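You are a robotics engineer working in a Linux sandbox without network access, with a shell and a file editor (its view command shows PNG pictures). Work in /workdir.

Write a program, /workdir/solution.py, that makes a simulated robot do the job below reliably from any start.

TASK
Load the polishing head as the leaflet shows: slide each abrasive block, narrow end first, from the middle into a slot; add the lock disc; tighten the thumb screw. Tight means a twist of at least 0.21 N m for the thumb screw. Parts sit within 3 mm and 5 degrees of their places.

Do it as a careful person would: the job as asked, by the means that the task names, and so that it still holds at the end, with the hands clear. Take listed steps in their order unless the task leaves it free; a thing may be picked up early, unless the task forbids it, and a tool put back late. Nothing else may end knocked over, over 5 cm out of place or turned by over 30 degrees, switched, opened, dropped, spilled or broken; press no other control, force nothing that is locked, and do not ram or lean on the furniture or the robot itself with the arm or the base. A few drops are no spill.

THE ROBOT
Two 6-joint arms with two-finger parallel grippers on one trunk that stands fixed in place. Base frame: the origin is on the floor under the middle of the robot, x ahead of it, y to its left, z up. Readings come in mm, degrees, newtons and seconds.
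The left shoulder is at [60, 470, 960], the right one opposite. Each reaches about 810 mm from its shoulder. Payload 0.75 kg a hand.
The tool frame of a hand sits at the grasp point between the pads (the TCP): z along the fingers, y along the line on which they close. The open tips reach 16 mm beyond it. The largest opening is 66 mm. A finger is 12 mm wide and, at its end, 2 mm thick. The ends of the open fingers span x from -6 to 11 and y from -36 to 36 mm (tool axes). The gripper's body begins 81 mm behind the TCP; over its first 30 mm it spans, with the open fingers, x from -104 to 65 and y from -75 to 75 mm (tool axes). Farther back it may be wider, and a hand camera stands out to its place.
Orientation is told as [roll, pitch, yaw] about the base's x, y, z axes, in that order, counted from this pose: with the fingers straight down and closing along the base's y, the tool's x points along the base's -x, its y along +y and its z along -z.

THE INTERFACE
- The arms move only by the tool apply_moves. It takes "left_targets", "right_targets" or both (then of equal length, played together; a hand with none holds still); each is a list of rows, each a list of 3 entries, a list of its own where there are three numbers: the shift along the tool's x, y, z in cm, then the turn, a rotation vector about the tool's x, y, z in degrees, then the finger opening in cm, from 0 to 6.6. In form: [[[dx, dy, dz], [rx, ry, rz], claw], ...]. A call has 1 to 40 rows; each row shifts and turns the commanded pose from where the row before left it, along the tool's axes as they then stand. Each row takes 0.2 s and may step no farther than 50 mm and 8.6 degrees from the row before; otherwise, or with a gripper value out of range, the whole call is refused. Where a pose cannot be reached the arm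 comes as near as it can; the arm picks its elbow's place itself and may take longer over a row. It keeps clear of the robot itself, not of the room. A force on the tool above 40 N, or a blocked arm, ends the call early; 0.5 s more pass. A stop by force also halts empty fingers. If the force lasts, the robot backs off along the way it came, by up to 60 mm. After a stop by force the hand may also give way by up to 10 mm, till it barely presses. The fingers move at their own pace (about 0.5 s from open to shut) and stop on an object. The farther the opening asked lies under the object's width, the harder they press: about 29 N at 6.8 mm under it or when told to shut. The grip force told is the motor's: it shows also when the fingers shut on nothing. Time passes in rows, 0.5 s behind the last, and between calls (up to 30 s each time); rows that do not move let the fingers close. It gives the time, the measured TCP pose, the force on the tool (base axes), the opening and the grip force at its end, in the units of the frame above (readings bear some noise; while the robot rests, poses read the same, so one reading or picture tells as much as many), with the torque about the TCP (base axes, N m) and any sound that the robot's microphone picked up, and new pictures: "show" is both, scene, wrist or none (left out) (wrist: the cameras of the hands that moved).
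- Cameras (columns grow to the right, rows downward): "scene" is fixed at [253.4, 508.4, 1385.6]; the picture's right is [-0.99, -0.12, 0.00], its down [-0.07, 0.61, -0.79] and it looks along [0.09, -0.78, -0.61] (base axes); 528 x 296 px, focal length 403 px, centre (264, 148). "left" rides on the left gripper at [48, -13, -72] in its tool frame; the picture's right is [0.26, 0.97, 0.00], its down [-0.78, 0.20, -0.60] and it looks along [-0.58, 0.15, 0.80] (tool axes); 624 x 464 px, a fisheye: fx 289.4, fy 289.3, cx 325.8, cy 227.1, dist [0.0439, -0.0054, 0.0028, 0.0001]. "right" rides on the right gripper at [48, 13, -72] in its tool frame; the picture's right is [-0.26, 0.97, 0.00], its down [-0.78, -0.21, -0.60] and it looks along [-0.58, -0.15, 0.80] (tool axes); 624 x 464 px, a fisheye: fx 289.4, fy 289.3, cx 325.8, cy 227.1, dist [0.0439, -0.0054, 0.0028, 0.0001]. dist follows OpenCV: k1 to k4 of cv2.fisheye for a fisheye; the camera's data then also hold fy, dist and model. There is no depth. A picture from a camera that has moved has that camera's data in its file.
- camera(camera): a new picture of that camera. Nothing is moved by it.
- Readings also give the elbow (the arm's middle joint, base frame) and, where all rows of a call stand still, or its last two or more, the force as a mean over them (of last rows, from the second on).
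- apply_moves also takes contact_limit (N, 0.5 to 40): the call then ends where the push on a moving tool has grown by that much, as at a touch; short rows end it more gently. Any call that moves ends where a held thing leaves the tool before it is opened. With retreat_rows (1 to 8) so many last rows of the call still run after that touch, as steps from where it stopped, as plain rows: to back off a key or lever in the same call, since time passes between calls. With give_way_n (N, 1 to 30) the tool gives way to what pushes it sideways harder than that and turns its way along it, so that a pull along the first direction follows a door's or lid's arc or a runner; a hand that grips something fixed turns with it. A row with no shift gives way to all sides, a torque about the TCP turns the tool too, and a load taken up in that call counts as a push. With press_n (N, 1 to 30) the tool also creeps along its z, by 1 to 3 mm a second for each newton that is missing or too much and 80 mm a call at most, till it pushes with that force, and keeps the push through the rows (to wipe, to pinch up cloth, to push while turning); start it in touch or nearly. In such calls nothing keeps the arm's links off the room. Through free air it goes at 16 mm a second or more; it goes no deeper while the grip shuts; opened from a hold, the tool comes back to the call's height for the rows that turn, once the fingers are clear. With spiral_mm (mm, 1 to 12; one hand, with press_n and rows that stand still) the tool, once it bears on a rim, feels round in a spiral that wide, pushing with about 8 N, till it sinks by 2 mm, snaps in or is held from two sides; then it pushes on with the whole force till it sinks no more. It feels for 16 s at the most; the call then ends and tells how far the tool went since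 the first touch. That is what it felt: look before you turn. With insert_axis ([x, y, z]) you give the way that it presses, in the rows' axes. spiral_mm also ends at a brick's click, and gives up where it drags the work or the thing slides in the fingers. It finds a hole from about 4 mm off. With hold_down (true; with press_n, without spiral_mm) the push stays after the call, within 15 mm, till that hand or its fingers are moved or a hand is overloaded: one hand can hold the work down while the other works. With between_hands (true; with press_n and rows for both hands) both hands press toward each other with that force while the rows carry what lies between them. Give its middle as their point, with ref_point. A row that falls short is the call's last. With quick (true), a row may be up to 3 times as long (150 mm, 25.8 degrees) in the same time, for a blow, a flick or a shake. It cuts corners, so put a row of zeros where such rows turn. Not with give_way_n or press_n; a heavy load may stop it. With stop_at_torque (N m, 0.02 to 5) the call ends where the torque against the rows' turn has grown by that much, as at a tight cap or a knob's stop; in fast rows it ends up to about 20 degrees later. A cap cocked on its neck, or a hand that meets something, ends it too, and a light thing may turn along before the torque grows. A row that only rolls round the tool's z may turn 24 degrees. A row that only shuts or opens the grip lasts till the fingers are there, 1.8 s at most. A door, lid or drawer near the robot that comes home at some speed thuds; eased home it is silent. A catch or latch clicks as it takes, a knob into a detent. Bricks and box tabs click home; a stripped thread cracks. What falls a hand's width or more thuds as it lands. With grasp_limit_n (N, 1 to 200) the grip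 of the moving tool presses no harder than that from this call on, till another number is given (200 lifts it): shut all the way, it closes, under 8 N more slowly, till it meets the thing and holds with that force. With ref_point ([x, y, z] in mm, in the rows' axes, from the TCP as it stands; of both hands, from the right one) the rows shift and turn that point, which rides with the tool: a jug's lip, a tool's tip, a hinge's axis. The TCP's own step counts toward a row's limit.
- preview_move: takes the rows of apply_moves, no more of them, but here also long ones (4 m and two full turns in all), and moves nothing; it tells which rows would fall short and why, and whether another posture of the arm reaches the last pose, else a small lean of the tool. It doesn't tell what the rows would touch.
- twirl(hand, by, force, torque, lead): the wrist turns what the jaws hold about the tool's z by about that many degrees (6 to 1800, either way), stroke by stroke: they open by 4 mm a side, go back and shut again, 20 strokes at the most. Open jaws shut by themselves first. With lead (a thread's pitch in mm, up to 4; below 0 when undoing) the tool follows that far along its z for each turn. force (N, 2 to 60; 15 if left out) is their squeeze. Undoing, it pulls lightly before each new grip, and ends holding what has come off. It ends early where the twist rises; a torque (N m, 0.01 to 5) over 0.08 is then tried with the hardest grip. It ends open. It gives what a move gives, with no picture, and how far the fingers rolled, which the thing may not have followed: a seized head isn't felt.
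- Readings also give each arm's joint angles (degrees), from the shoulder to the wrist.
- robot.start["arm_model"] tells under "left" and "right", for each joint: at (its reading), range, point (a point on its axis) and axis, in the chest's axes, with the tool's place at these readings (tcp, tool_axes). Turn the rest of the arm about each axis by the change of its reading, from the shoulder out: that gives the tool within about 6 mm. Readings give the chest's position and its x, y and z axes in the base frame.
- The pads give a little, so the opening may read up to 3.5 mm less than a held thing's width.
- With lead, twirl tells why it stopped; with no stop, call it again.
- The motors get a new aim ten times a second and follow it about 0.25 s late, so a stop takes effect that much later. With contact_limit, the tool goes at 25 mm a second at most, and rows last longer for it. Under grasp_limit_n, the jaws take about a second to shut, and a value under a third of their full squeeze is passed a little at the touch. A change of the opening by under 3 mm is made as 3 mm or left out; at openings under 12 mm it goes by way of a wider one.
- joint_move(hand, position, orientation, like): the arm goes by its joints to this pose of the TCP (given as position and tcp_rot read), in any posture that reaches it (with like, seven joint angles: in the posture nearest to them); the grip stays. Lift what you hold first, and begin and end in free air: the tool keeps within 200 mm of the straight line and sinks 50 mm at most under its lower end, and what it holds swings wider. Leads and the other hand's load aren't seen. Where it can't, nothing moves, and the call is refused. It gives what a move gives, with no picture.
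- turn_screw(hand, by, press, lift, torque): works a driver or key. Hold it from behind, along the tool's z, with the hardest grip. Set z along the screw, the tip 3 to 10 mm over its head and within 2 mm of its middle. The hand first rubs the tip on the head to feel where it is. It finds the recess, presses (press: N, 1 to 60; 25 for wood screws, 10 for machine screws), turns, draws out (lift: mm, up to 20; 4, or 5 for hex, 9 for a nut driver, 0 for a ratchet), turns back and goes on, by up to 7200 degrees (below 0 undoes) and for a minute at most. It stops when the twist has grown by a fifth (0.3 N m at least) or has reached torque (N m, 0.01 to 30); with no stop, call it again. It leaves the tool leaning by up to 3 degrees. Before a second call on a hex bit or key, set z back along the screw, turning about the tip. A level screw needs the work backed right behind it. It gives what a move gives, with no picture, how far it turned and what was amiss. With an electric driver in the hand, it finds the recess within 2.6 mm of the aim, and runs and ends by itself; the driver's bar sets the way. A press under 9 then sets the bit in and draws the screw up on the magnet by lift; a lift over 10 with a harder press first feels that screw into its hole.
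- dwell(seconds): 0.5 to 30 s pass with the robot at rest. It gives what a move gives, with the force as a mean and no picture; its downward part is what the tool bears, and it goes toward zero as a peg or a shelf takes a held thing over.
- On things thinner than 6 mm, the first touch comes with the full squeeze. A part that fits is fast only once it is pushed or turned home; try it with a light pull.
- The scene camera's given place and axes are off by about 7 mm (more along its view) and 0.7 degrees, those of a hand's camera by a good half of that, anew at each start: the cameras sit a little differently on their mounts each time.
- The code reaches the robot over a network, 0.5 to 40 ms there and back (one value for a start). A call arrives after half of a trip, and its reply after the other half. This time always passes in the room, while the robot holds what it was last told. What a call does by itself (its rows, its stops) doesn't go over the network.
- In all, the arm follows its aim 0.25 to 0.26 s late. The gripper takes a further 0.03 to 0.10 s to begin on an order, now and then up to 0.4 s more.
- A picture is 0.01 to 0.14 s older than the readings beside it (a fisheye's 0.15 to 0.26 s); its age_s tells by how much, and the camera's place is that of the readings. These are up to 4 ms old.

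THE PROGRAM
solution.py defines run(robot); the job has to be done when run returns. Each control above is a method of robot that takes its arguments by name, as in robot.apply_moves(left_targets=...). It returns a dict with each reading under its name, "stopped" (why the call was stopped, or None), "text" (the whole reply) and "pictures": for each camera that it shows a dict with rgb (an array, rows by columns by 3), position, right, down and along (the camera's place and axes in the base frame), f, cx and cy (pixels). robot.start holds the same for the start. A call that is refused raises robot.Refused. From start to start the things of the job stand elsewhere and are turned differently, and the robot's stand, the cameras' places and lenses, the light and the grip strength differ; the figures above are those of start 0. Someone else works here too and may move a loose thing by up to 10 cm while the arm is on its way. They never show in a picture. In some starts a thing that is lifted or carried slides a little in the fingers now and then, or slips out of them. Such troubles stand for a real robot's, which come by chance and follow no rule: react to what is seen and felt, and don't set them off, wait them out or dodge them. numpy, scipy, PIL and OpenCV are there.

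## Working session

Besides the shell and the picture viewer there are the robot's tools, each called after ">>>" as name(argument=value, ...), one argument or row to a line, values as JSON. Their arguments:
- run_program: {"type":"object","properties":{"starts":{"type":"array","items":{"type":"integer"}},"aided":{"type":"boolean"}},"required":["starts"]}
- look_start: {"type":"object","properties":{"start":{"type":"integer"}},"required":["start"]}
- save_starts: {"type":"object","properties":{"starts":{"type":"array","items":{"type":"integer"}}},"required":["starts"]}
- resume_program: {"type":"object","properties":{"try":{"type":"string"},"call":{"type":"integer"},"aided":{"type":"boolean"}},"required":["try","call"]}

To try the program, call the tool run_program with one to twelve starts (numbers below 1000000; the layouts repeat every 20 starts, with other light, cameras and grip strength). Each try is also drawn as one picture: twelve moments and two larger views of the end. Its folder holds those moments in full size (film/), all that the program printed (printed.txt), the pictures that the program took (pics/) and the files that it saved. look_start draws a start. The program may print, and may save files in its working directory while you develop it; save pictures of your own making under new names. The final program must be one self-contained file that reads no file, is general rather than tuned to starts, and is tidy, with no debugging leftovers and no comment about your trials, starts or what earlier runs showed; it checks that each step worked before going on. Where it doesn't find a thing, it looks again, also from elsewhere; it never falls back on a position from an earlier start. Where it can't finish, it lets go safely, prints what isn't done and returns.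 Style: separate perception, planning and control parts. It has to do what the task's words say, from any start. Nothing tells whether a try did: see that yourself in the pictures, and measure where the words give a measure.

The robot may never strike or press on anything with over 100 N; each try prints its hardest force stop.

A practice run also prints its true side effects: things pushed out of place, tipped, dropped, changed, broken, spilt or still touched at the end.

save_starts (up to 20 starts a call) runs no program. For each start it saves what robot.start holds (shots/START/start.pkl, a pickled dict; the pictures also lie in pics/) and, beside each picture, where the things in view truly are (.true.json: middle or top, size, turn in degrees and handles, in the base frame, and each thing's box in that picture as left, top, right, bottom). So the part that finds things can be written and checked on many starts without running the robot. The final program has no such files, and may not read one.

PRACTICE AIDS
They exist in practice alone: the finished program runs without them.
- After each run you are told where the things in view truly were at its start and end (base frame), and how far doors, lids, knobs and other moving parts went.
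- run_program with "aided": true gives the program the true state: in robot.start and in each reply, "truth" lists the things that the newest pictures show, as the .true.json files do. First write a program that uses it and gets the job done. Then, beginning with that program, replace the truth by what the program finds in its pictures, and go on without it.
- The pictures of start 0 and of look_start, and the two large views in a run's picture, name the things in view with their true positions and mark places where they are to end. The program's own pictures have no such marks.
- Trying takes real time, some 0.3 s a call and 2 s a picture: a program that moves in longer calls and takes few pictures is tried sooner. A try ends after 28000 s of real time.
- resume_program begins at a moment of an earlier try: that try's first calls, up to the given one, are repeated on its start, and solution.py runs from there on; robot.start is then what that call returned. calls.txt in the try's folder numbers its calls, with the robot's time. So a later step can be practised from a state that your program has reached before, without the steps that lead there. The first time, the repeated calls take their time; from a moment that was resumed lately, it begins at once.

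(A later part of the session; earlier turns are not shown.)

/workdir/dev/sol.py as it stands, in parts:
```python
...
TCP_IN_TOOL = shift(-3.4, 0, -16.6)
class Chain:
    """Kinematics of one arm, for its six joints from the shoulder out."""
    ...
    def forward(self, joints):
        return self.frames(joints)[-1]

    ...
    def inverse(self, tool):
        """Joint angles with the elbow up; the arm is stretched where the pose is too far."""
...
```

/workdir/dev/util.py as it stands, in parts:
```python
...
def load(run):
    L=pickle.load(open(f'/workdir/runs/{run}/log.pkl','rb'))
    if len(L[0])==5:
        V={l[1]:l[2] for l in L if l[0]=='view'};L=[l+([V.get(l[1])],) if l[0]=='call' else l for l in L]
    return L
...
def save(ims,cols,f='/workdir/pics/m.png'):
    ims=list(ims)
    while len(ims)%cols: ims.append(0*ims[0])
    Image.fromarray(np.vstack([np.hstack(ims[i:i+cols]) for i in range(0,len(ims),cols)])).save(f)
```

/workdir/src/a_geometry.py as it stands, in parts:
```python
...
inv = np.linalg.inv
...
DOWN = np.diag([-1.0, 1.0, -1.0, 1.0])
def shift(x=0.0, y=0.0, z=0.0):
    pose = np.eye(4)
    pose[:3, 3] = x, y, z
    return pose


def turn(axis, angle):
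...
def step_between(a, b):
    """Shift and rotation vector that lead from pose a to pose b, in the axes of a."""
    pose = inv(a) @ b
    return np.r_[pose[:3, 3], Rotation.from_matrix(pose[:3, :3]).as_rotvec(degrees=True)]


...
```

```bash
cd /workdir; cat src/h_job.py dev/dbg.py dev/util.py dev/build.sh dev/mont.py; cat runs/009_start8/printed.txt | head -120; cat runs/009_start8/calls.txt | tail -50
```

```text
# ======================================================================================
# The job
# ======================================================================================

def note(*words):
    pass


class Job:
    def __init__(self, robot):
        self.left, self.right = Arm(robot, "left"), Arm(robot, "right")
        self.scene = self.planner = None
        self.working = None

    # ---- moving and looking ----

    def use(self, arm):
        """Move the other arm out of the way."""
        other = self.left if arm is self.right else self.right
        if self.working is not arm:
            self.go(other, rest_pose(other))
            self.working = arm
            arm.send([], 1)

    def go(self, arm, goal):
        if self.planner:
            arm.follow(self.planner.route(arm, goal))
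        else:
            arm.line(goal, 35.0)

    def look_around(self, arm):
        view = arm.look()
        self.scene.see_parts(view, arm.held)
        return view

    def first_sight(self):
        """Look down from above the workspace until the head is seen."""
        arm = self.right
        self.use(arm)
        x, y, z = arm.chain.shoulder
        for ahead, across in ((340, 320), (420, 320), (300, 440), (420, 180), (260, 260)):
            self.go(arm, shift(x + ahead, y + across, z + 10) @ DOWN)
            pictures = [arm.picture, arm.snap()]
            arm.mount = find_mount(arm.lens, arm.hand, pictures, arm.width)
            fit = find_head(arm.view(), np.arange(z - 290, z - 100, 15))
            if fit:
                return fit.pose
        raise Setback("the polishing head was not found")

    def get_bearings(self):
        """Look at the head from several sides with each arm, and calibrate the arms by it."""
        head = self.first_sight()
        self.scene = Scene(shift(*head[:3, 3]) @ turn("z", yaw_of(head)))
        self.planner = Planner(self.scene)
        arms, sightings = {arm.hand: arm for arm in (self.right, self.left)}, []
        for hand, arm in arms.items():
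            self.use(arm)
            pictures = [arm.picture]
            for stance in ((190, 35, 25, 0), (140, 0, 20, 70), (190, -35, 25, 0), (150, 0, 10, -70), (115, 0, 0, 0),
                           (230, 0, 30, 0), (170, 20, 10, 30), (170, -20, 10, -30)):
                tool = viewpoint(arm, head[:3, 3], *stance)
                if tool is None or sum(sighting[0] == hand for sighting in sightings) == 5:
                    continue
                self.go(arm, tool)
                pictures.append(arm.snap())
                if arm.mount is None:
                    arm.mount = find_mount(arm.lens, hand, pictures, arm.width)
                view = arm.view()
                fit = find_head(view, head[2, 3] + np.array([-15, 0, 15]))
                if fit:
                    sightings.append((hand, arm.reading, inv(view.camera) @ fit.pose))
            if sum(sighting[0] == hand for sighting in sightings) < 3:
                raise Setback(f"the {hand} camera did not see the head well enough")
        offsets, mounts, head = calibrate({hand: arm.chain for hand, arm in arms.items()},
                                          {hand: arm.mount for hand, arm in arms.items()}, sightings)
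        for hand, arm in arms.items():
            arm.offsets, arm.mount = offsets[hand], mounts[hand]
        self.scene = Scene(head)
        self.planner = Planner(self.scene)
        note("calibrated", offsets, head[:3, 3], yaw_of(head))

    def survey(self, done):
        """Look round the head, in widening rounds, until done() says that enough has been seen."""
        rounds = [(200, bearing, 0) for bearing in (105, 150, 195, 240, 280)] + [(0, 0, 0)]
        rounds += [(270, bearing, spin) for spin in (40, -40) for bearing in (280, 245, 210, 175, 140, 105, 80)]
        for radius, bearing, spin in rounds:
            if done():
                return True
            target = self.scene.head[:3, 3] + carry(turn("z", bearing), [radius, 0, -PLATE_HEIGHT])
            arm = self.left if target[1] > 0 else self.right
            tool = viewpoint(arm, target, 210, spin=spin)
            if tool is not None:
                self.use(arm)
                self.go(arm, tool)
                self.look_around(arm)
        return done()

    def check_load(self, arm, view):
        """Measure anew how the hand holds its load."""
        if abs(arm.width - arm.load.width) > 6:
            raise Setback("the part has left the fingers")
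        fit = find_held(view, arm.load.shape, arm.load.pose, self.scene.bodies())
        note("  held", step_between(arm.load.pose, inv(view.tool) @ fit.pose), round(fit.score, 2), fit.count, arm.width)
        if fit.score > 0.35:
            arm.load.pose = inv(view.tool) @ fit.pose
        return fit

    # ---- handling ----

    def take(self, plan):
        """Look closely, and shut the fingers on the part. False if the scene is not as planned."""
        arm, part, grasp = plan.arm, plan.part, plan.grasp
        note("take", arm.hand, part.kind.name, part.pose[:3, 3], round(yaw_of(part.pose)), "lead", round(part.lead, 2),
             "spin", round(yaw_of(grasp.pose @ DOWN)), "lean", round(tilt_of(grasp.pose @ DOWN)), plan.spot is not None and plan.spot[:2, 3])
        self.use(arm)
        self.go(arm, shift(z=HOVER) @ part.pose @ grasp.pose)
        arm.grip(grasp.opening)
        for rise, within in ((HOVER, 15), (0, 5)):
            expected = part.pose
            view = self.look_around(arm) if rise else arm.look()
            seen = part in self.scene.parts and fit_part(view, part.kind, part.pose, self.scene.bodies(part))
            if seen:
                self.scene.merge(part, seen)
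            moved = step_between(expected, part.pose)
            note("  seen", bool(seen), moved, round(part.lead, 2))
            if not seen or norm(moved) > within or self.planner.cost(arm, grasp, part.pose, part, -1) == np.inf:
                if not rise:
                    arm.line(shift(z=HOVER) @ arm.tool)
                return False
            arm.line(part.pose @ grasp.pose, 15.0)
            arm.settle(part.pose @ grasp.pose, 1.5 if rise else 0.9)
        held = inv(arm.tool) @ part.pose
        arm.relax()
        arm.grip(0)
        note("  shut", arm.width, step_between(inv(grasp.pose), held))
        if abs(arm.width - grasp.width) > 5:
            raise Setback(f"the fingers did not shut on the {part.kind.name}")
        self.scene.parts.remove(part)
        arm.load = Load(part.kind.shape, shift(y=-carry(held, grasp.pose[:3, 3])[1]) @ held, arm.width)
        return True

    def release(self, arm):
        arm.relax()
        width, arm.load = arm.width, None
        arm.grip(width + 14)

    def set_down(self, arm, part, spot):
        """Stand the held part on the table, and see that it is there."""
        self.go(arm, shift(z=15) @ spot @ inv(arm.load.pose))
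        self.check_load(arm, self.look_around(arm))
        goal = spot @ inv(arm.load.pose)
        arm.line(goal, 6.0, push=(0, 0, -4))
        note("  down", step_between(goal, arm.tool))
        self.release(arm)
        part.pose = spot
        self.scene.parts.append(part)
        arm.line(shift(z=HOVER) @ arm.tool, 15.0)
        self.look_around(arm)

    def fetch(self, kind, choices, goals):
        """Get a part of a kind into the right hand, held so that it can reach the goals on the head."""
        for _ in range(8):
            if not self.survey(lambda: self.scene.of_kind(kind)):
                raise Setback(f"no {kind.name} was found")
            plan = self.planner.fetch(self.left, self.right, self.scene.of_kind(kind), choices,
                                      [self.scene.head @ goal for goal in goals])
            if plan is None:
                raise Setback(f"no {kind.name} is within reach")
            if self.take(plan):
                if plan.spot is None:
                    return plan
                self.set_down(plan.arm, plan.part, plan.spot)
        raise Setback(f"no {kind.name} could be taken")

    def measure(self):
        """Look at the head and the right hand's load; returns the load's pose in the head's frame."""
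        arm = self.right
        view = arm.look()
        if not self.scene.see_head(view, arm.held):
            raise Setback("the head is not in sight")
        self.check_load(arm, view)
        return inv(self.scene.head) @ arm.tool @ arm.load.pose

    def tool_for(self, place):
        """The right tool's pose that puts its load at a place in the head's frame."""
        tool = self.scene.head @ place @ inv(self.right.load.pose)
        if self.right.slack(tool) < -1.5:
            raise Setback("the part lies in the fingers so that its place is out of reach")
        return tool

    # ---- the steps ----

    def load_block(self, angle):
        arm = self.right
        self.fetch(BLOCKS, GRASPS[BLOCKS], [in_slot(angle, SLIDE_START), in_slot(angle, SEAT_RADIUS)])
        self.go(arm, self.tool_for(in_slot(angle, SLIDE_START, 16)))
        note("  above", step_between(in_slot(angle, SLIDE_START), self.measure()))
        nose_down = turn("y", 0.5)
        for _ in range(4):
            goal = self.tool_for(in_slot(angle, SLIDE_START, 3) @ nose_down)
            arm.line(goal, 8.0)
            arm.settle(goal, 0.9)
            miss = step_between(in_slot(angle, SLIDE_START, 3) @ nose_down, self.measure())
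            note("  ready", miss)
            if np.abs(miss / (4, 1.2, 2.5, 1, 1, 1.5)).max() < 1:
                break
        arm.line(self.tool_for(in_slot(angle, SLIDE_START + 2) @ nose_down), 6.0, push=(0, 0, -4))
        for beyond in (1.5, 4, 8):
            arm.line(self.tool_for(in_slot(angle, SEAT_RADIUS + beyond)), 5.0, push=(0, 0, -4))
            miss = step_between(in_slot(angle, SEAT_RADIUS), self.measure())
            note("  slid", miss, arm.reply["right_force"])
            if miss[0] > -1:
                break
        else:
            raise Setback("the block did not slide home")
        self.release(arm)
        arm.line(shift(z=HOVER) @ arm.tool, 15.0)
        self.scene.mounted.append((BLOCK, in_slot(angle, SEAT_RADIUS)))
        view = arm.look()
        self.scene.see_head(view)
        fit = view.fit(BLOCK, self.scene.head @ in_slot(angle, SEAT_RADIUS), (3, 3, 1, 1, 1, 3), self.scene.bodies()[:len(self.scene.mounted)])
        note("  seated", step_between(self.scene.head @ in_slot(angle, SEAT_RADIUS), fit.pose), round(fit.score, 2))

    def add_disc(self):
        arm = self.right
        self.fetch(DISCS, GRASPS[DISCS], [np.eye(4)])


def run(robot):
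    job = Job(robot)
    job.get_bearings()
    job.survey(lambda: len(job.scene.parts) >= 8)
    for angle in slot_angles(job.scene.head):
        job.load_block(angle)

# ---- development only ----
import pickle, time
np.set_printoptions(suppress=True, linewidth=200, precision=2)
LOG = []
class Spy:
    def __init__(s, robot):
        s._r = robot; s.n = 0; s.start = robot.start; s.Refused = robot.Refused; s.truth = robot.start.get('truth'); s.last = robot.start
    def __getattr__(s, name):
        f = getattr(s._r, name)
        def call(**kw):
            o = f(**kw); s.n += 1; s.last = o
            if o.get('truth'): s.truth = o['truth']
            if o.get('stopped'): print(f'  #{s.n} STOP', o['stopped'])
            for line in o['text'].splitlines():
                if line.startswith(('sound', 'heard', 'note')) or 'thud' in line or 'click' in line or 'crack' in line or 'short' in line: print(f'  #{s.n} TEXT', line[:200])
            LOG.append(('call', s.n, name, {k: v for k, v in kw.items() if 'targets' not in k}, {k: v for k, v in o.items() if k not in ('pictures', 'truth')}, list(o.get('pictures') or ())))
            return o
        return call
_view = Arm.view
def _spy_view(self):
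    v = _view(self); v.n = self.robot.n
    LOG.append(('view', self.robot.n, self.hand, v.tool, self.mount, self.width, self.reading, self.robot.truth))
    return v
Arm.view = _spy_view
_run = run
def run(robot):
    import traceback
    spy = Spy(robot); t = time.process_time()
    try: _run(spy)
    except Exception: traceback.print_exc(); print(traceback.format_exc()[-900:])
    print('calls', spy.n, 'robot time', spy.last['time_s'], 'cpu', round(time.process_time() - t))
    pickle.dump(LOG, open('log.pkl', 'wb'))
def note(*w):
    print(' '.join(str(x) for x in w)); LOG.append(('note', ' '.join(str(x) for x in w)))
from sol import *
import pickle,json,time
from PIL import Image
np.set_printoptions(suppress=True,linewidth=200,precision=2)
import glob,functools,os
@functools.cache
def load(run):
    L=pickle.load(open(f'/workdir/runs/{run}/log.pkl','rb'))
    if len(L[0])==5:
        V={l[1]:l[2] for l in L if l[0]=='view'};L=[l+([V.get(l[1])],) if l[0]=='call' else l for l in L]
    return L
@functools.cache
def files(run,hand):
    fs=sorted(glob.glob(f'/workdir/runs/{run}/pics/*_{hand}.png'),key=lambda f:int(os.path.basename(f).split('_')[0]))
    ns=[0]+[l[1] for l in load(run) if l[0]=='call' and hand in l[5]]
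    assert len(fs)>=len(ns),(len(fs),len(ns))
    return dict(zip(ns,fs[:1]+fs[len(fs)-len(ns)+1:]))
def pic(run,n,hand):
    F=files(run,hand);f=F[max(k for k in F if k<=n)]
    d=dict(f=289.4,fy=289.3,cx=325.8,cy=227.1,dist=[0.0439,-0.0054,0.0028,0.0001]);d['rgb']=np.array(Image.open(f).convert('RGB'));return d
def overlay(rgb,view,bodies,scale=2,others=(),gamma=.7):
    im=cv2.resize((255*(rgb/255.)**gamma).astype('uint8'),None,fx=scale,fy=scale,interpolation=cv2.INTER_CUBIC)
    for k,(shape,pose) in enumerate(bodies):
        i,_=view.outline(shape,pose,list(others)+[b for j,b in enumerate(bodies) if j!=k])
        for u in view.project(carry(pose,shape.points[i])): cv2.circle(im,tuple(np.round((u+.5)*scale*16-8).astype(int)),12,(255,0,0),-1,cv2.LINE_AA,4)
    return im
def crop(im,view,p,half,scale=2):
    u=(view.project(np.array(p,float))*scale).astype(int).clip(0,[624*scale,464*scale])+half
    return np.pad(im,((half,half),(half,half),(0,0)))[u[1]-half:u[1]+half,u[0]-half:u[0]+half][::-1,::-1]
def save(ims,cols,f='/workdir/pics/m.png'):
    ims=list(ims)
    while len(ims)%cols: ims.append(0*ims[0])
    Image.fromarray(np.vstack([np.hstack(ims[i:i+cols]) for i in range(0,len(ims),cols)])).save(f)
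#!/bin/bash
# usage: build.sh [extra files appended for development]
cd /workdir; cat src/[a-z]_*.py > dev/sol.py; cat dev/sol.py "$@" > solution.py
import sys
from PIL import Image, ImageDraw
def mont(files,out,cols=3,scale=1.0,crop=None,rot=0):
    ims=[]
    for f in files:
        im=Image.open(f).convert('RGB')
        if crop: im=im.crop(crop)
        if rot: im=im.rotate(rot,expand=True)
        im=im.resize((int(im.width*scale),int(im.height*scale)),Image.LANCZOS)
        ImageDraw.Draw(im).text((3,3),f.split('/')[-1],fill=(255,255,0))
        ims.append(im)
    W=max(i.width for i in ims);H=max(i.height for i in ims)
    cols=min(cols,len(ims))
    m=Image.new('RGB',(W*cols,H*((len(ims)+cols-1)//cols)))
    for i,im in enumerate(ims): m.paste(im,((i%cols)*W,(i//cols)*H))
    m.save(out)
if __name__=='__main__':
    import argparse
    a=argparse.ArgumentParser();a.add_argument('files',nargs='+');a.add_argument('-o',default='/workdir/pics/m.png');a.add_argument('-c',type=int,default=3);a.add_argument('-s',type=float,default=1);a.add_argument('--crop',type=int,nargs=4);a.add_argument('-r',type=int,default=0)
    a=a.parse_args();mont(a.files,a.o,a.c,a.s,a.crop,a.r)
calibrated {'right': array([ 0.97,  0.43, -0.24, -2.91, -1.52, -0.54]), 'left': array([-0.7 ,  0.42, -0.08,  2.27, -1.95,  1.11])} [ 480.55 -110.29  760.42] 30.065162277653204
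take right abrasive block [ 396.32 -295.38  715.55] 36 lead 0.15 spin 0 lean 0 False
  seen False [ 0.  0.  0. -0.  0. -0.] 0.15
take right abrasive block [304.9  -22.51 716.8 ] 96 lead 0.29 spin 0 lean 0 False
  seen True [-1.05  1.44  0.41 -0.14  0.    0.75] 0.44
  seen True [ 0.3   0.23 -0.19  0.36  0.1  -0.07] 0.56
  shut 21.1 [ 0.61 -0.42  0.72 -0.04  0.04  0.02]
  held [ 0.03  0.36 -2.54 -0.59  0.2  -0.15] 0.78 156 21.1
  above [-1.99  1.21 14.97 -0.58  0.37 -0.38]
  held [ 0.01  0.    0.13 -0.01 -0.17  0.02] 0.83 156 21.1
  ready [-0.19 -0.12 -1.23 -0.15 -0.15 -0.02]
  held [-1.14 -0.54 -0.26 -1.32  2.78  0.41] 0.76 169 21.3
  slid [-27.26  -1.45   3.13   0.66   5.16   2.65] [20.7, 22.1, -6.5]
  held [-0.66 -0.52  0.03 -1.29  1.27  0.29] 0.78 147 21.3
  slid [-25.07  -1.53   2.78   0.49   3.86   3.04] [11.0, 14.8, -8.8]
  held [-0.04 -0.36  0.01 -0.82 -0.08 -0.34] 0.85 145 21.6
  slid [-23.13  -1.39   2.35   0.85   2.9    3.  ] [17.4, 21.7, -7.2]
Traceback (most recent call last):
  File "solution.py", line 1308, in run
    try: _run(spy)
         ~~~~^^^^^
  File "solution.py", line 1278, in run
    job.load_block(angle)
    ~~~~~~~~~~~~~~^^^^^^^
  File "solution.py", line 1259, in load_block
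    raise Setback("the block did not slide home")
<run_path>.Setback: the block did not slide home
Traceback (most recent call last):
  File "solution.py", line 1308, in run
    try: _run(spy)
         ~~~~^^^^^
  File "solution.py", line 1278, in run
    job.load_block(angle)
    ~~~~~~~~~~~~~~^^^^^^^
  File "solution.py", line 1259, in load_block
    raise Setback("the block did not slide home")
<run_path>.Setback: the block did not slide home

calls 63 robot time 158.7 cpu 18
14 41.1 s apply_moves
15 45.8 s apply_moves
16 46.5 s apply_moves
17 51.6 s apply_moves
18 52.3 s apply_moves
19 59.4 s apply_moves
20 60.1 s apply_moves
21 63.3 s apply_moves
22 64.0 s apply_moves
23 71.2 s apply_moves
24 71.9 s apply_moves
25 77.2 s apply_moves
26 77.8 s apply_moves
27 81.7 s apply_moves
28 82.4 s apply_moves
29 87.5 s apply_moves
30 88.2 s apply_moves
31 92.6 s apply_moves
32 93.3 s apply_moves
33 98.0 s apply_moves
34 98.7 s apply_moves
35 104.0 s apply_moves
36 105.1 s apply_moves
37 105.8 s apply_moves
38 112.0 s apply_moves
39 112.9 s apply_moves
40 113.6 s apply_moves
41 117.3 s apply_moves
42 118.6 s apply_moves
43 119.3 s apply_moves
44 120.8 s apply_moves
45 122.1 s apply_moves
46 123.4 s apply_moves
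47 124.7 s apply_moves
48 126.0 s apply_moves
49 126.9 s apply_moves
50 128.0 s apply_moves
51 136.6 s apply_moves
52 139.3 s apply_moves
53 140.0 s apply_moves
54 142.3 s apply_moves
55 143.6 s apply_moves
56 144.3 s apply_moves
57 145.8 s apply_moves
58 150.3 s apply_moves
59 151.0 s apply_moves
60 154.2 s apply_moves
61 154.9 s apply_moves
62 157.9 s apply_moves
63 158.7 s apply_moves
```

```bash
cd /workdir; ls runs/009_start8 runs/009_start8/pics runs/009_start8/film; cat shots/8/pics/*scene*.true.json | head -80
```

```text
runs/009_start8:
calls.txt
film
film.png
log.pkl
pics
printed.txt
solution.py

runs/009_start8/film:
00_0s.png
01_14s.png
02_34s.png
03_46s.png
04_59s.png
05_77s.png
06_88s.png
07_98s.png
08_112s.png
09_126s.png
10_144s.png
11_159s.png

runs/009_start8/pics:
000_left.json
000_left.png
000_right.json
000_right.png
000_scene.json
000_scene.png
005_right.json
005_right.png
008_right.json
008_right.png
011_right.json
011_right.png
013_right.json
013_right.png
016_right.json
016_right.png
019_right.json
019_right.png
025_left.json
025_left.png
028_left.json
028_left.png
030_left.json
030_left.png
033_left.json
033_left.png
036_left.json
036_left.png
038_left.json
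038_left.png
045_right.json
045_right.png
048_right.json
048_right.png
052_right.json
052_right.png
056_right.json
056_right.png
060_right.json
060_right.png
072_right.json
072_right.png
075_right.json
075_right.png
079_right.json
079_right.png
082_right.json
082_right.png
084_right.json
084_right.png
{"time_s": 0.0, "things": [{"name": "abrasive block", "centre": [317.0, 148.0, 740.0], "size": [44.0, 36.0, 40.0], "yaw": -74.0, "tilt": 0, "foot_top_z": [720.0, 760.0], "box": [197, 139, 213, 152]}, {"name": "abrasive block", "centre": [288.0, 64.0, 740.0], "size": [44.0, 36.0, 40.0], "yaw": 50.0, "tilt": 0, "foot_top_z": [720.0, 760.0], "box": [219, 152, 235, 171]}, {"name": "abrasive block", "centre": [299.0, -23.0, 740.0], "size": [44.0, 36.0, 40.0], "yaw": 96.0, "tilt": 0, "foot_top_z": [720.0, 760.0], "box": [245, 160, 261, 175]}, {"name": "abrasive block", "centre": [296.0, -140.0, 740.0], "size": [44.0, 36.0, 40.0], "yaw": 14.0, "tilt": 0, "foot_top_z": [720.0, 760.0], "box": [282, 171, 293, 188]}, {"name": "abrasive block", "centre": [317.0, -274.0, 740.0], "size": [44.0, 36.0, 40.0], "yaw": -173.0, "tilt": 0, "foot_top_z": [720.0, 760.0], "box": [325, 178, 337, 196]}, {"name": "abrasive block", "centre": [389.0, -294.0, 740.0], "size": [44.0, 36.0, 40.0], "yaw": 36.0, "tilt": 0, "foot_top_z": [720.0, 760.0], "box": [335, 159, 350, 178]}, {"name": "lock disc", "centre": [404.0, 53.0, 729.0], "size": [85.0, 85.0, 19.0], "yaw": -91.0, "tilt": 0, "foot_top_z": [720.0, 739.0], "box": [229, 120, 255, 144]}, {"name": "thumb screw", "centre": [449.0, 155.0, 744.0], "size": [32.0, 32.0, 42.0], "yaw": -92.0, "tilt": 0, "foot_top_z": [723.0, 765.0], "box": [213, 105, 220, 112]}, {"name": "screw holder", "centre": [449.0, 155.0, 734.0], "size": [50.0, 50.0, 28.0], "yaw": -89.0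, "tilt": 0, "foot_top_z": [720.0, 748.0], "box": [208, 105, 224, 120]}, {"name": "polishing head", "centre": [475.0, -110.0, 746.0], "size": [200.0, 200.0, 53.0], "yaw": -90.0, "tilt": 0, "foot_top_z": [720.0, 773.0], "box": [266, 97, 327, 154]}, {"name": "laid stone strip", "centre": [553.0, 102.0, 728.0], "size": [72.0, 14.0, 8.0], "yaw": 44.0, "tilt": 0, "foot_top_z": [724.0, 732.0], "box": [238, 81, 250, 100]}, {"name": "laid stone strip", "centre": [566.0, 154.0, 728.0], "size": [72.0, 14.0, 8.0], "yaw": -46.0, "tilt": 0, "foot_top_z": [724.0, 732.0], "box": [226, 77, 241, 86]}, {"name": "laid stone strip", "centre": [577.0, 101.0, 728.0], "size": [72.0, 14.0, 8.0], "yaw": 44.0, "tilt": 0, "foot_top_z": [724.0, 732.0], "box": [241, 76, 252, 94]}, {"name": "laid stone strip", "centre": [555.0, 207.0, 728.0], "size": [72.0, 14.0, 8.0], "yaw": 44.0, "tilt": 0, "foot_top_z": [724.0, 732.0]}, {"name": "laid stone strip", "centre": [590.0, 153.0, 728.0], "size": [72.0, 14.0, 8.0], "yaw": -46.0, "tilt": 0, "foot_top_z": [724.0, 732.0], "box": [224, 72, 244, 82]}, {"name": "laid stone strip", "centre": [601.0, 101.0, 728.0], "size": [72.0, 14.0, 8.0], "yaw": 44.0, "tilt": 0, "foot_top_z": [724.0, 732.0], "box": [243, 70, 255, 88]}]}
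```

View /workdir/runs/009_start8/film.png

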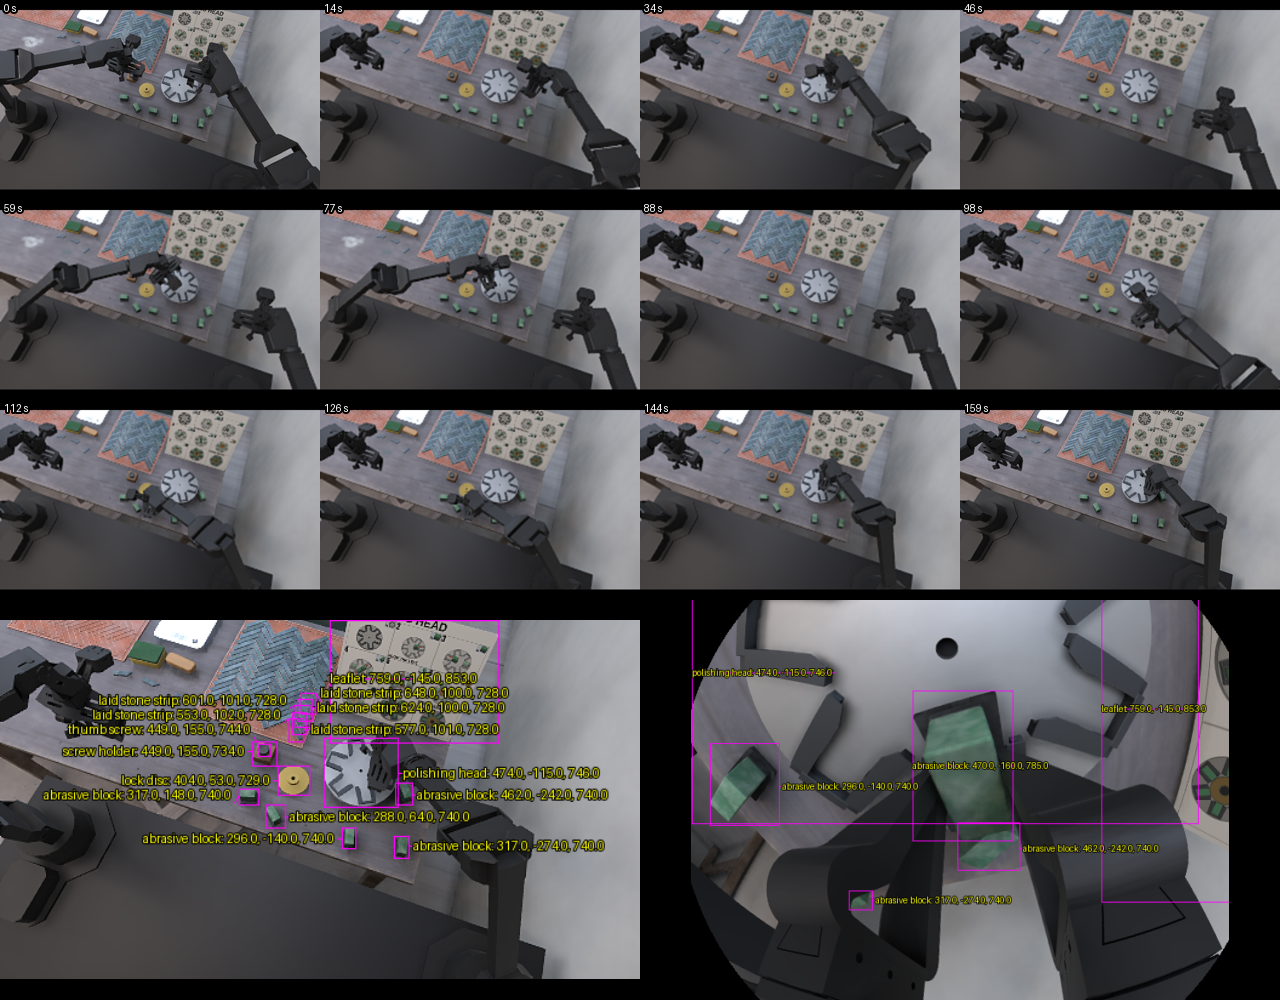

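```bash
cd /workdir; python dev/mont.py runs/009_start8/pics/{072,075,079,084}_right.png -c 2 -s 2.0 --crop 140 20 480 330; python - <<'E'
from PIL import Image
import numpy as np
im=np.array(Image.open('/workdir/pics/m.png'))/255.
Image.fromarray((255*im**0.6).astype('uint8')).save('/workdir/pics/m.png')
E
```

```text
(no output)
```

View /workdir/pics/m.png

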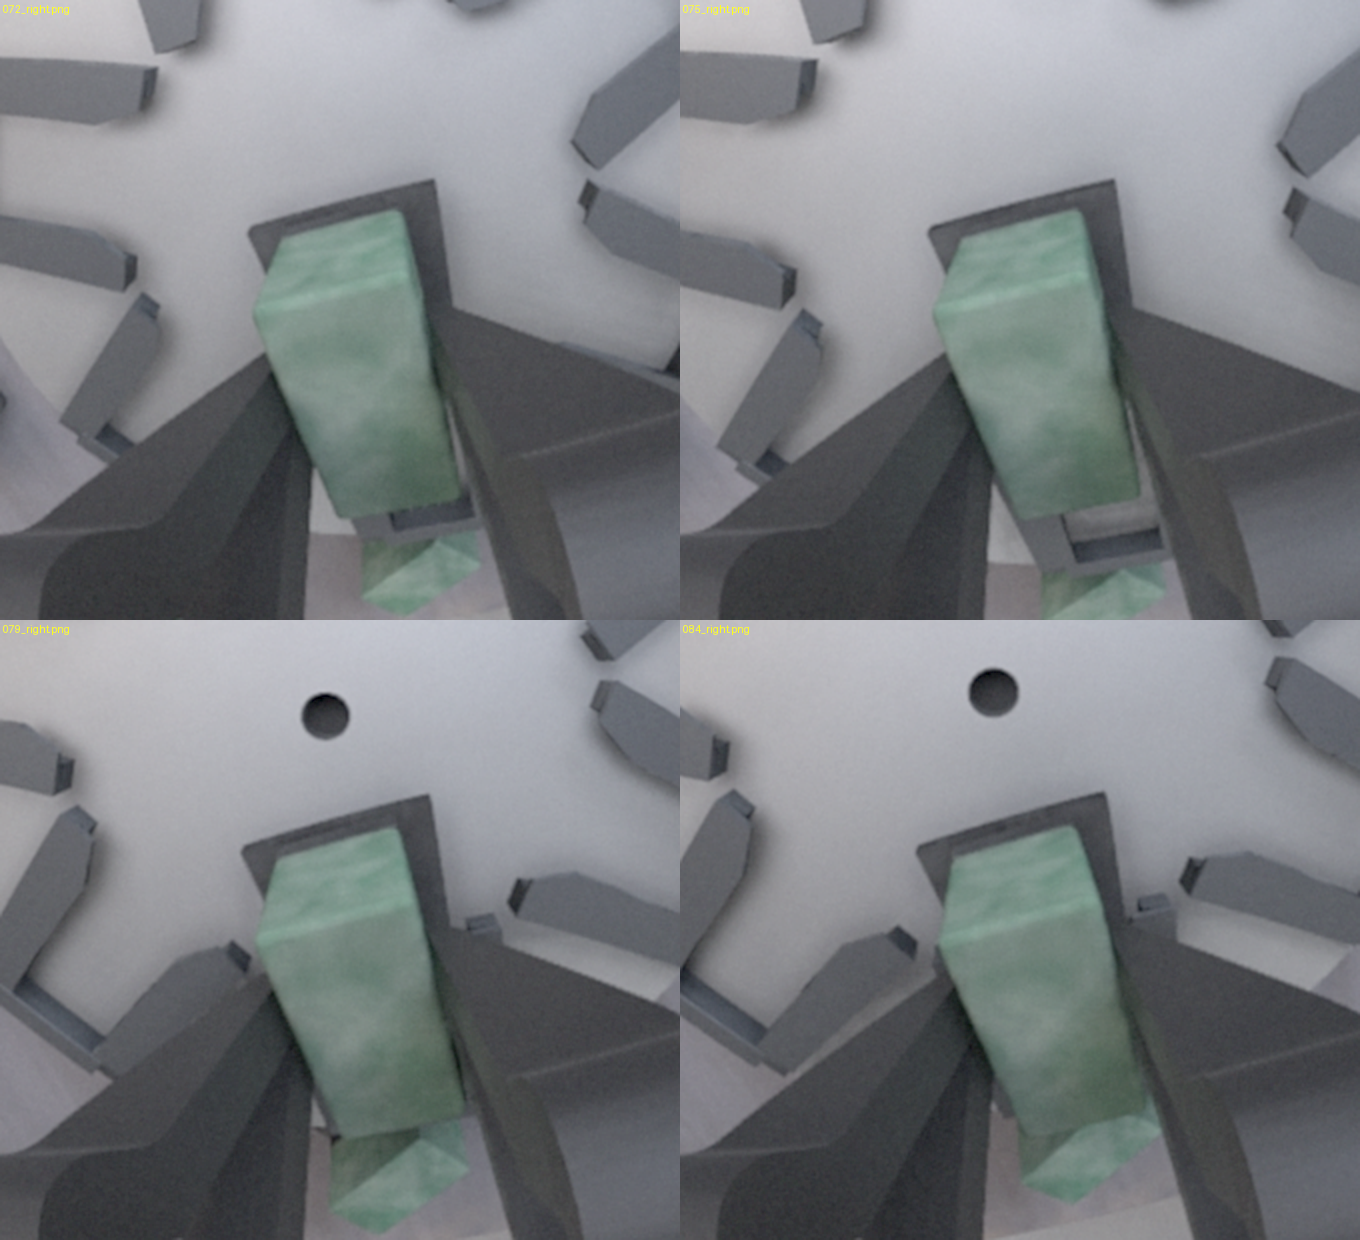

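```bash
cd /workdir/dev; cat > t13.py <<'E'
from util import *
run='009_start8'
L=load(run)
ch=Chain('right');off=np.array([ 0.97,  0.43, -0.24, -2.91, -1.52, -0.54])
for l in L:
    if l[0]=='note': print(l[1])
    if l[0]=='call' and l[1]>=44:
        r=l[4]
        pose=shift(*r['right_position']);pose[:3,:3]=Rotation.from_euler('xyz',r['right_tcp_rot'],degrees=True).as_matrix()
        q=ch.inverse(pose@DOWN@inv(TCP_IN_TOOL));T=ch.forward(q+off)
        H=shift(480.55,-110.29,760.42)@turn('z',-89.93)
        print(l[1],r['time_s'],'tool in slot',step_between(H,T@DOWN),'F',H[:3,:3].T@r['right_force'],'M',H[:3,:3].T@r['right_wrist_torque'],r['right_gripper_width'],r['right_gripper_force'],q)
E
OMP_NUM_THREADS=1 python t13.py
```

```text
calibrated {'right': array([ 0.97,  0.43, -0.24, -2.91, -1.52, -0.54]), 'left': array([-0.7 ,  0.42, -0.08,  2.27, -1.95,  1.11])} [ 480.55 -110.29  760.42] 30.065162277653204
take right abrasive block [ 396.32 -295.38  715.55] 36 lead 0.15 spin 0 lean 0 False
  seen False [ 0.  0.  0. -0.  0. -0.] 0.15
take right abrasive block [304.9  -22.51 716.8 ] 96 lead 0.29 spin 0 lean 0 False
  seen True [-1.05  1.44  0.41 -0.14  0.    0.75] 0.44
  seen True [ 0.3   0.23 -0.19  0.36  0.1  -0.07] 0.56
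44 120.8 tool in slot [ -86.02 -177.8   -30.43    0.38   -0.8  -173.87] F [ 6.2  -2.11  3.  ] M [-0.04 -0.15  0.03] 38.0 0.0 [ 60.54  47.84  76.17   3.29  57.81 -34.35]
45 122.1 tool in slot [ -86.91 -176.86  -30.51    0.1    -0.5  -173.46] F [-6.1   4.01 -2.7 ] M [-0.01 -0.13 -0.04] 38.0 0.1 [ 60.52  47.89  76.08   3.21  57.59 -34.74]
46 123.4 tool in slot [ -87.46 -176.67  -30.4    -0.08   -0.36 -173.76] F [-9.09  4.81 -3.5 ] M [ 0.03 -0.04  0.14] 38.0 0.0 [ 60.54  47.88  76.08   3.19  57.45 -34.42]
47 124.7 tool in slot [ -87.01 -176.97  -30.31    0.08   -0.5  -173.76] F [-9.69  5.21 -5.4 ] M [0.11 0.1  0.07] 38.0 0.1 [ 60.54  47.87  76.09   3.22  57.59 -34.43]
48 126.0 tool in slot [ -86.49 -177.35  -29.1     0.23   -0.5  -173.77] F [-8.89  5.61 -4.5 ] M [0.09 0.06 0.09] 38.0 0.0 [ 60.57  47.67  76.22   3.15  57.74 -34.35]
49 126.9 tool in slot [ -85.42 -177.74  -28.12    0.87   -0.91 -173.7 ] F [ 4.5  -2.11 -0.4 ] M [0.06 0.07 0.  ] 38.0 0.0 [ 60.55  47.69  75.95   3.16  58.49 -34.45]
50 128.0 tool in slot [ -86.09 -177.25  -28.32    0.56   -0.78 -173.69] F [-2.7  2.9  0.6] M [-0.04 -0.14  0.02] 21.1 29.1 [ 60.52  47.71  75.95   3.2   58.25 -34.51]
  shut 21.1 [ 0.61 -0.42  0.72 -0.04  0.04  0.02]
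51 136.6 tool in slot [ -3.3  -22.85  45.79  -0.36  -0.05  24.34] F [ 6.29 -6.41  1.5 ] M [0.03 0.09 0.07] 21.1 29.1 [ 41.02  45.42  64.55   3.05  71.7  108.07]
52 139.3 tool in slot [13.28  0.32 32.3  -0.01  0.18 -0.32] F [ 0.2 -0.2  1.9] M [-0.08 -0.11  0.09] 21.1 28.9 [ 38.15  47.4   63.49   3.07  70.33 129.85]
53 140.0 tool in slot [13.39  0.19 32.18 -0.11  0.18 -0.32] F [ 0.4 -0.   1.7] M [-0.08 -0.08  0.1 ] 21.1 28.7 [ 38.13  47.44  63.44   3.14  70.42 129.81]
  held [ 0.03  0.36 -2.54 -0.59  0.2  -0.15] 0.78 156 21.1
  above [-1.99  1.21 14.97 -0.58  0.37 -0.38]
54 142.3 tool in slot [15.65 -1.97 19.54  0.14  0.08  0.39] F [ 1.7 -2.   2.7] M [-0.1   0.06 -0.05] 21.1 29.0 [ 38.18  47.78  65.38   2.88  68.   129.24]
55 143.6 tool in slot [15.24 -1.29 18.79  0.45  0.3   0.11] F [-5.29  6.11 -0.5 ] M [-0.17 -0.01  0.07] 21.1 28.6 [ 38.18  47.72  65.66   2.86  67.41 129.53]
56 144.3 tool in slot [15.24 -1.29 18.79  0.45  0.3   0.11] F [-6.19  7.11 -0.6 ] M [-0.16 -0.03  0.06] 21.1 29.3 [ 38.18  47.72  65.66   2.86  67.41 129.53]
  held [ 0.01  0.    0.13 -0.01 -0.17  0.02] 0.83 156 21.1
  ready [-0.19 -0.12 -1.23 -0.15 -0.15 -0.02]
57 145.8 tool in slot [15.21 -1.11 18.87  0.85  0.6   0.14] F [-8.39  9.11  2.2 ] M [-0.17 -0.2  -0.05] 21.1 29.1 [ 38.17  47.36  66.37   2.84  66.57 129.51]
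58 150.3 tool in slot [42.1  -2.84 20.53  2.76  2.42  2.18] F [-22.17  20.53  -6.9 ] M [-0.41  0.14  0.11] 21.3 29.4 [ 35.82  41.88  76.79   3.33  59.01 124.87]
59 151.0 tool in slot [42.61 -2.83 20.53  2.77  2.42  2.08] F [-22.07  20.73  -6.5 ] M [-0.32  0.17  0.09] 21.3 28.7 [ 35.78  41.83  76.89   3.33  58.96 124.93]
  held [-1.14 -0.54 -0.26 -1.32  2.78  0.41] 0.76 169 21.3
  slid [-27.26  -1.45   3.13   0.66   5.16   2.65] [20.7, 22.1, -6.5]
60 154.2 tool in slot [45.84 -3.59 20.08  3.9   0.02  0.91] F [-15.19  11.92  -9.4 ] M [0.07 0.72 0.1 ] 21.3 28.6 [ 36.67  41.74  77.14   0.14  59.36 128.61]
61 154.9 tool in slot [46.39 -3.88 20.18  3.9  -0.18  1.01] F [-14.79  11.02  -8.8 ] M [0.06 0.63 0.11] 21.3 29.2 [ 36.7   41.71  77.17  -0.03  59.48 128.63]
  held [-0.66 -0.52  0.03 -1.29  1.27  0.29] 0.78 147 21.3
  slid [-25.07  -1.53   2.78   0.49   3.86   3.04] [11.0, 14.8, -8.8]
62 157.9 tool in slot [50.48 -5.5  19.82  4.99 -1.03 -0.61] F [-20.98  17.43  -8.1 ] M [-0.22  0.55  0.09] 21.6 29.2 [ 37.05  40.89  78.91  -1.75  58.33 131.54]
63 158.7 tool in slot [50.88 -5.56 19.74  5.09 -1.12 -0.61] F [-21.68  17.43  -7.2 ] M [-0.17  0.55  0.07] 21.6 29.0 [ 37.07  40.84  79.03  -1.92  58.25 131.65]
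  held [-0.04 -0.36  0.01 -0.82 -0.08 -0.34] 0.85 145 21.6
  slid [-23.13  -1.39   2.35   0.85   2.9    3.  ] [17.4, 21.7, -7.2]
```

```bash
cd /workdir; python - <<'E'
import json,glob,numpy as np
for s in range(20):
    T={}
    for f in glob.glob(f'shots/{s}/pics/*.true.json'):
        for t in json.load(open(f))['things']:
            T[t['name']]=t
    d=lambda n,y: round(np.hypot(T[n]['centre'][0]-60,T[n]['centre'][1]-y)) if n in T else -1
    print(s,'head',T['polishing head']['centre'][:2],T['polishing head']['yaw'],'R',d('polishing head',-470),'L',d('polishing head',470),'| screw',T.get('thumb screw',{}).get('centre'),'R',d('thumb screw',-470),'L',d('thumb screw',470),'| disc R',d('lock disc',-470),'L',d('lock disc',470),' min',min(d('polishing head',470),d('thumb screw',-470)))
E
```

```text
Traceback (most recent call last):
  File "<stdin>", line 8, in <module>
KeyError: 'polishing head'
```

```bash
cd /workdir; ls shots shots/0 shots/0/pics shots/1/pics; python - <<'E'
import json,glob,numpy as np
for s in range(20):
    T={}
    for f in glob.glob(f'shots/{s}/**/*.true.json',recursive=True):
        for t in json.load(open(f))['things']:
            T[t['name']]=t
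    d=lambda n,y: round(np.hypot(T[n]['centre'][0]-60,T[n]['centre'][1]-y)) if n in T else -1
    h=T.get('polishing head',{})
    print(s,'head',h.get('centre'),h.get('yaw'),'R',d('polishing head',-470),'L',d('polishing head',470),'| screw',T.get('screw holder',{}).get('centre'),'R',d('screw holder',-470),'L',d('screw holder',470),'| disc R',d('lock disc',-470),'L',d('lock disc',470),' min',min(d('polishing head',470),d('screw holder',-470)))
E
```

```text
shots:
0
1
10
11
12
13
14
15
16
17
18
19
2
3
4
5
6
7
8
9

shots/0:
pics
start.pkl

shots/0/pics:
000_left.json
000_left.png
000_left.true.json
000_right.json
000_right.png
000_right.true.json
000_scene.json
000_scene.png
000_scene.true.json

shots/1/pics:
000_left.json
000_left.png
000_left.true.json
000_right.json
000_right.png
000_right.true.json
000_scene.json
000_scene.png
000_scene.true.json
0 head None None R -1 L -1 | screw [447.0, 43.0, 734.0] R 643 L 576 | disc R 545 L 626  min -1
1 head [475.0, -110.0, 746.0] -90.0 R 549 L 713 | screw [446.0, 161.0, 734.0] R 740 L 494 | disc R 635 L 541  min 713
2 head [525.0, -160.0, 746.0] -90.0 R 559 L 783 | screw [448.0, 103.0, 734.0] R 692 L 534 | disc R 618 L 610  min 692
3 head [475.0, -210.0, 746.0] -90.0 R 490 L 797 | screw [388.0, 85.0, 734.0] R 645 L 506 | disc R 556 L 620  min 645
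4 head [425.0, -110.0, 746.0] -90.0 R 513 L 685 | screw [345.0, 158.0, 734.0] R 690 L 423 | disc R 599 L 515  min 685
5 head [525.0, -110.0, 746.0] -90.0 R 588 L 743 | screw [472.0, 181.0, 734.0] R 770 L 503 | disc R 661 L 578  min 743
6 head [425.0, -160.0, 746.0] -90.0 R 479 L 728 | screw [344.0, 113.0, 734.0] R 648 L 456 | disc R 557 L 557  min 648
7 head [525.0, -160.0, 746.0] -90.0 R 559 L 783 | screw [447.0, 93.0, 734.0] R 683 L 540 | disc R 633 L 627  min 683
8 head [475.0, -110.0, 746.0] -90.0 R 549 L 713 | screw [449.0, 155.0, 734.0] R 736 L 501 | disc R 626 L 541  min 713
9 head [475.0, -160.0, 746.0] -90.0 R 518 L 754 | screw [400.0, 124.0, 734.0] R 684 L 485 | disc R 593 L 585  min 684
10 head [575.0, -110.0, 746.0] -90.0 R 628 L 776 | screw [547.0, 195.0, 734.0] R 824 L 559 | disc R 695 L 615  min 776
11 head [425.0, -210.0, 746.0] -90.0 R 448 L 772 | screw [409.0, 60.0, 734.0] R 635 L 538 | disc R 683 L 414  min 635
12 head [475.0, -110.0, 746.0] -90.0 R 549 L 713 | screw [457.0, 179.0, 734.0] R 761 L 492 | disc R 643 L 554  min 713
13 head [525.0, -160.0, 746.0] -90.0 R 559 L 783 | screw [473.0, 139.0, 734.0] R 736 L 529 | disc R 616 L 616  min 736
14 head [525.0, -110.0, 746.0] -90.0 R 588 L 743 | screw [443.0, 156.0, 734.0] R 734 L 495 | disc R 655 L 579  min 734
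15 head [525.0, -160.0, 746.0] -90.0 R 559 L 783 | screw [457.0, 118.0, 734.0] R 709 L 531 | disc R 622 L 621  min 709
16 head [525.0, -160.0, 746.0] -90.0 R 559 L 783 | screw [490.0, 96.0, 734.0] R 711 L 570 | disc R 635 L 629  min 711
17 head [425.0, -110.0, 746.0] -90.0 R 513 L 685 | screw [338.0, 159.0, 734.0] R 688 L 417 | disc R 599 L 515  min 685
18 head [525.0, -160.0, 746.0] -90.0 R 559 L 783 | screw [479.0, 115.0, 734.0] R 720 L 549 | disc R 632 L 626  min 720
19 head [525.0, -160.0, 746.0] -90.0 R 559 L 783 | screw [450.0, 112.0, 734.0] R 701 L 529 | disc R 616 L 616  min 701
```

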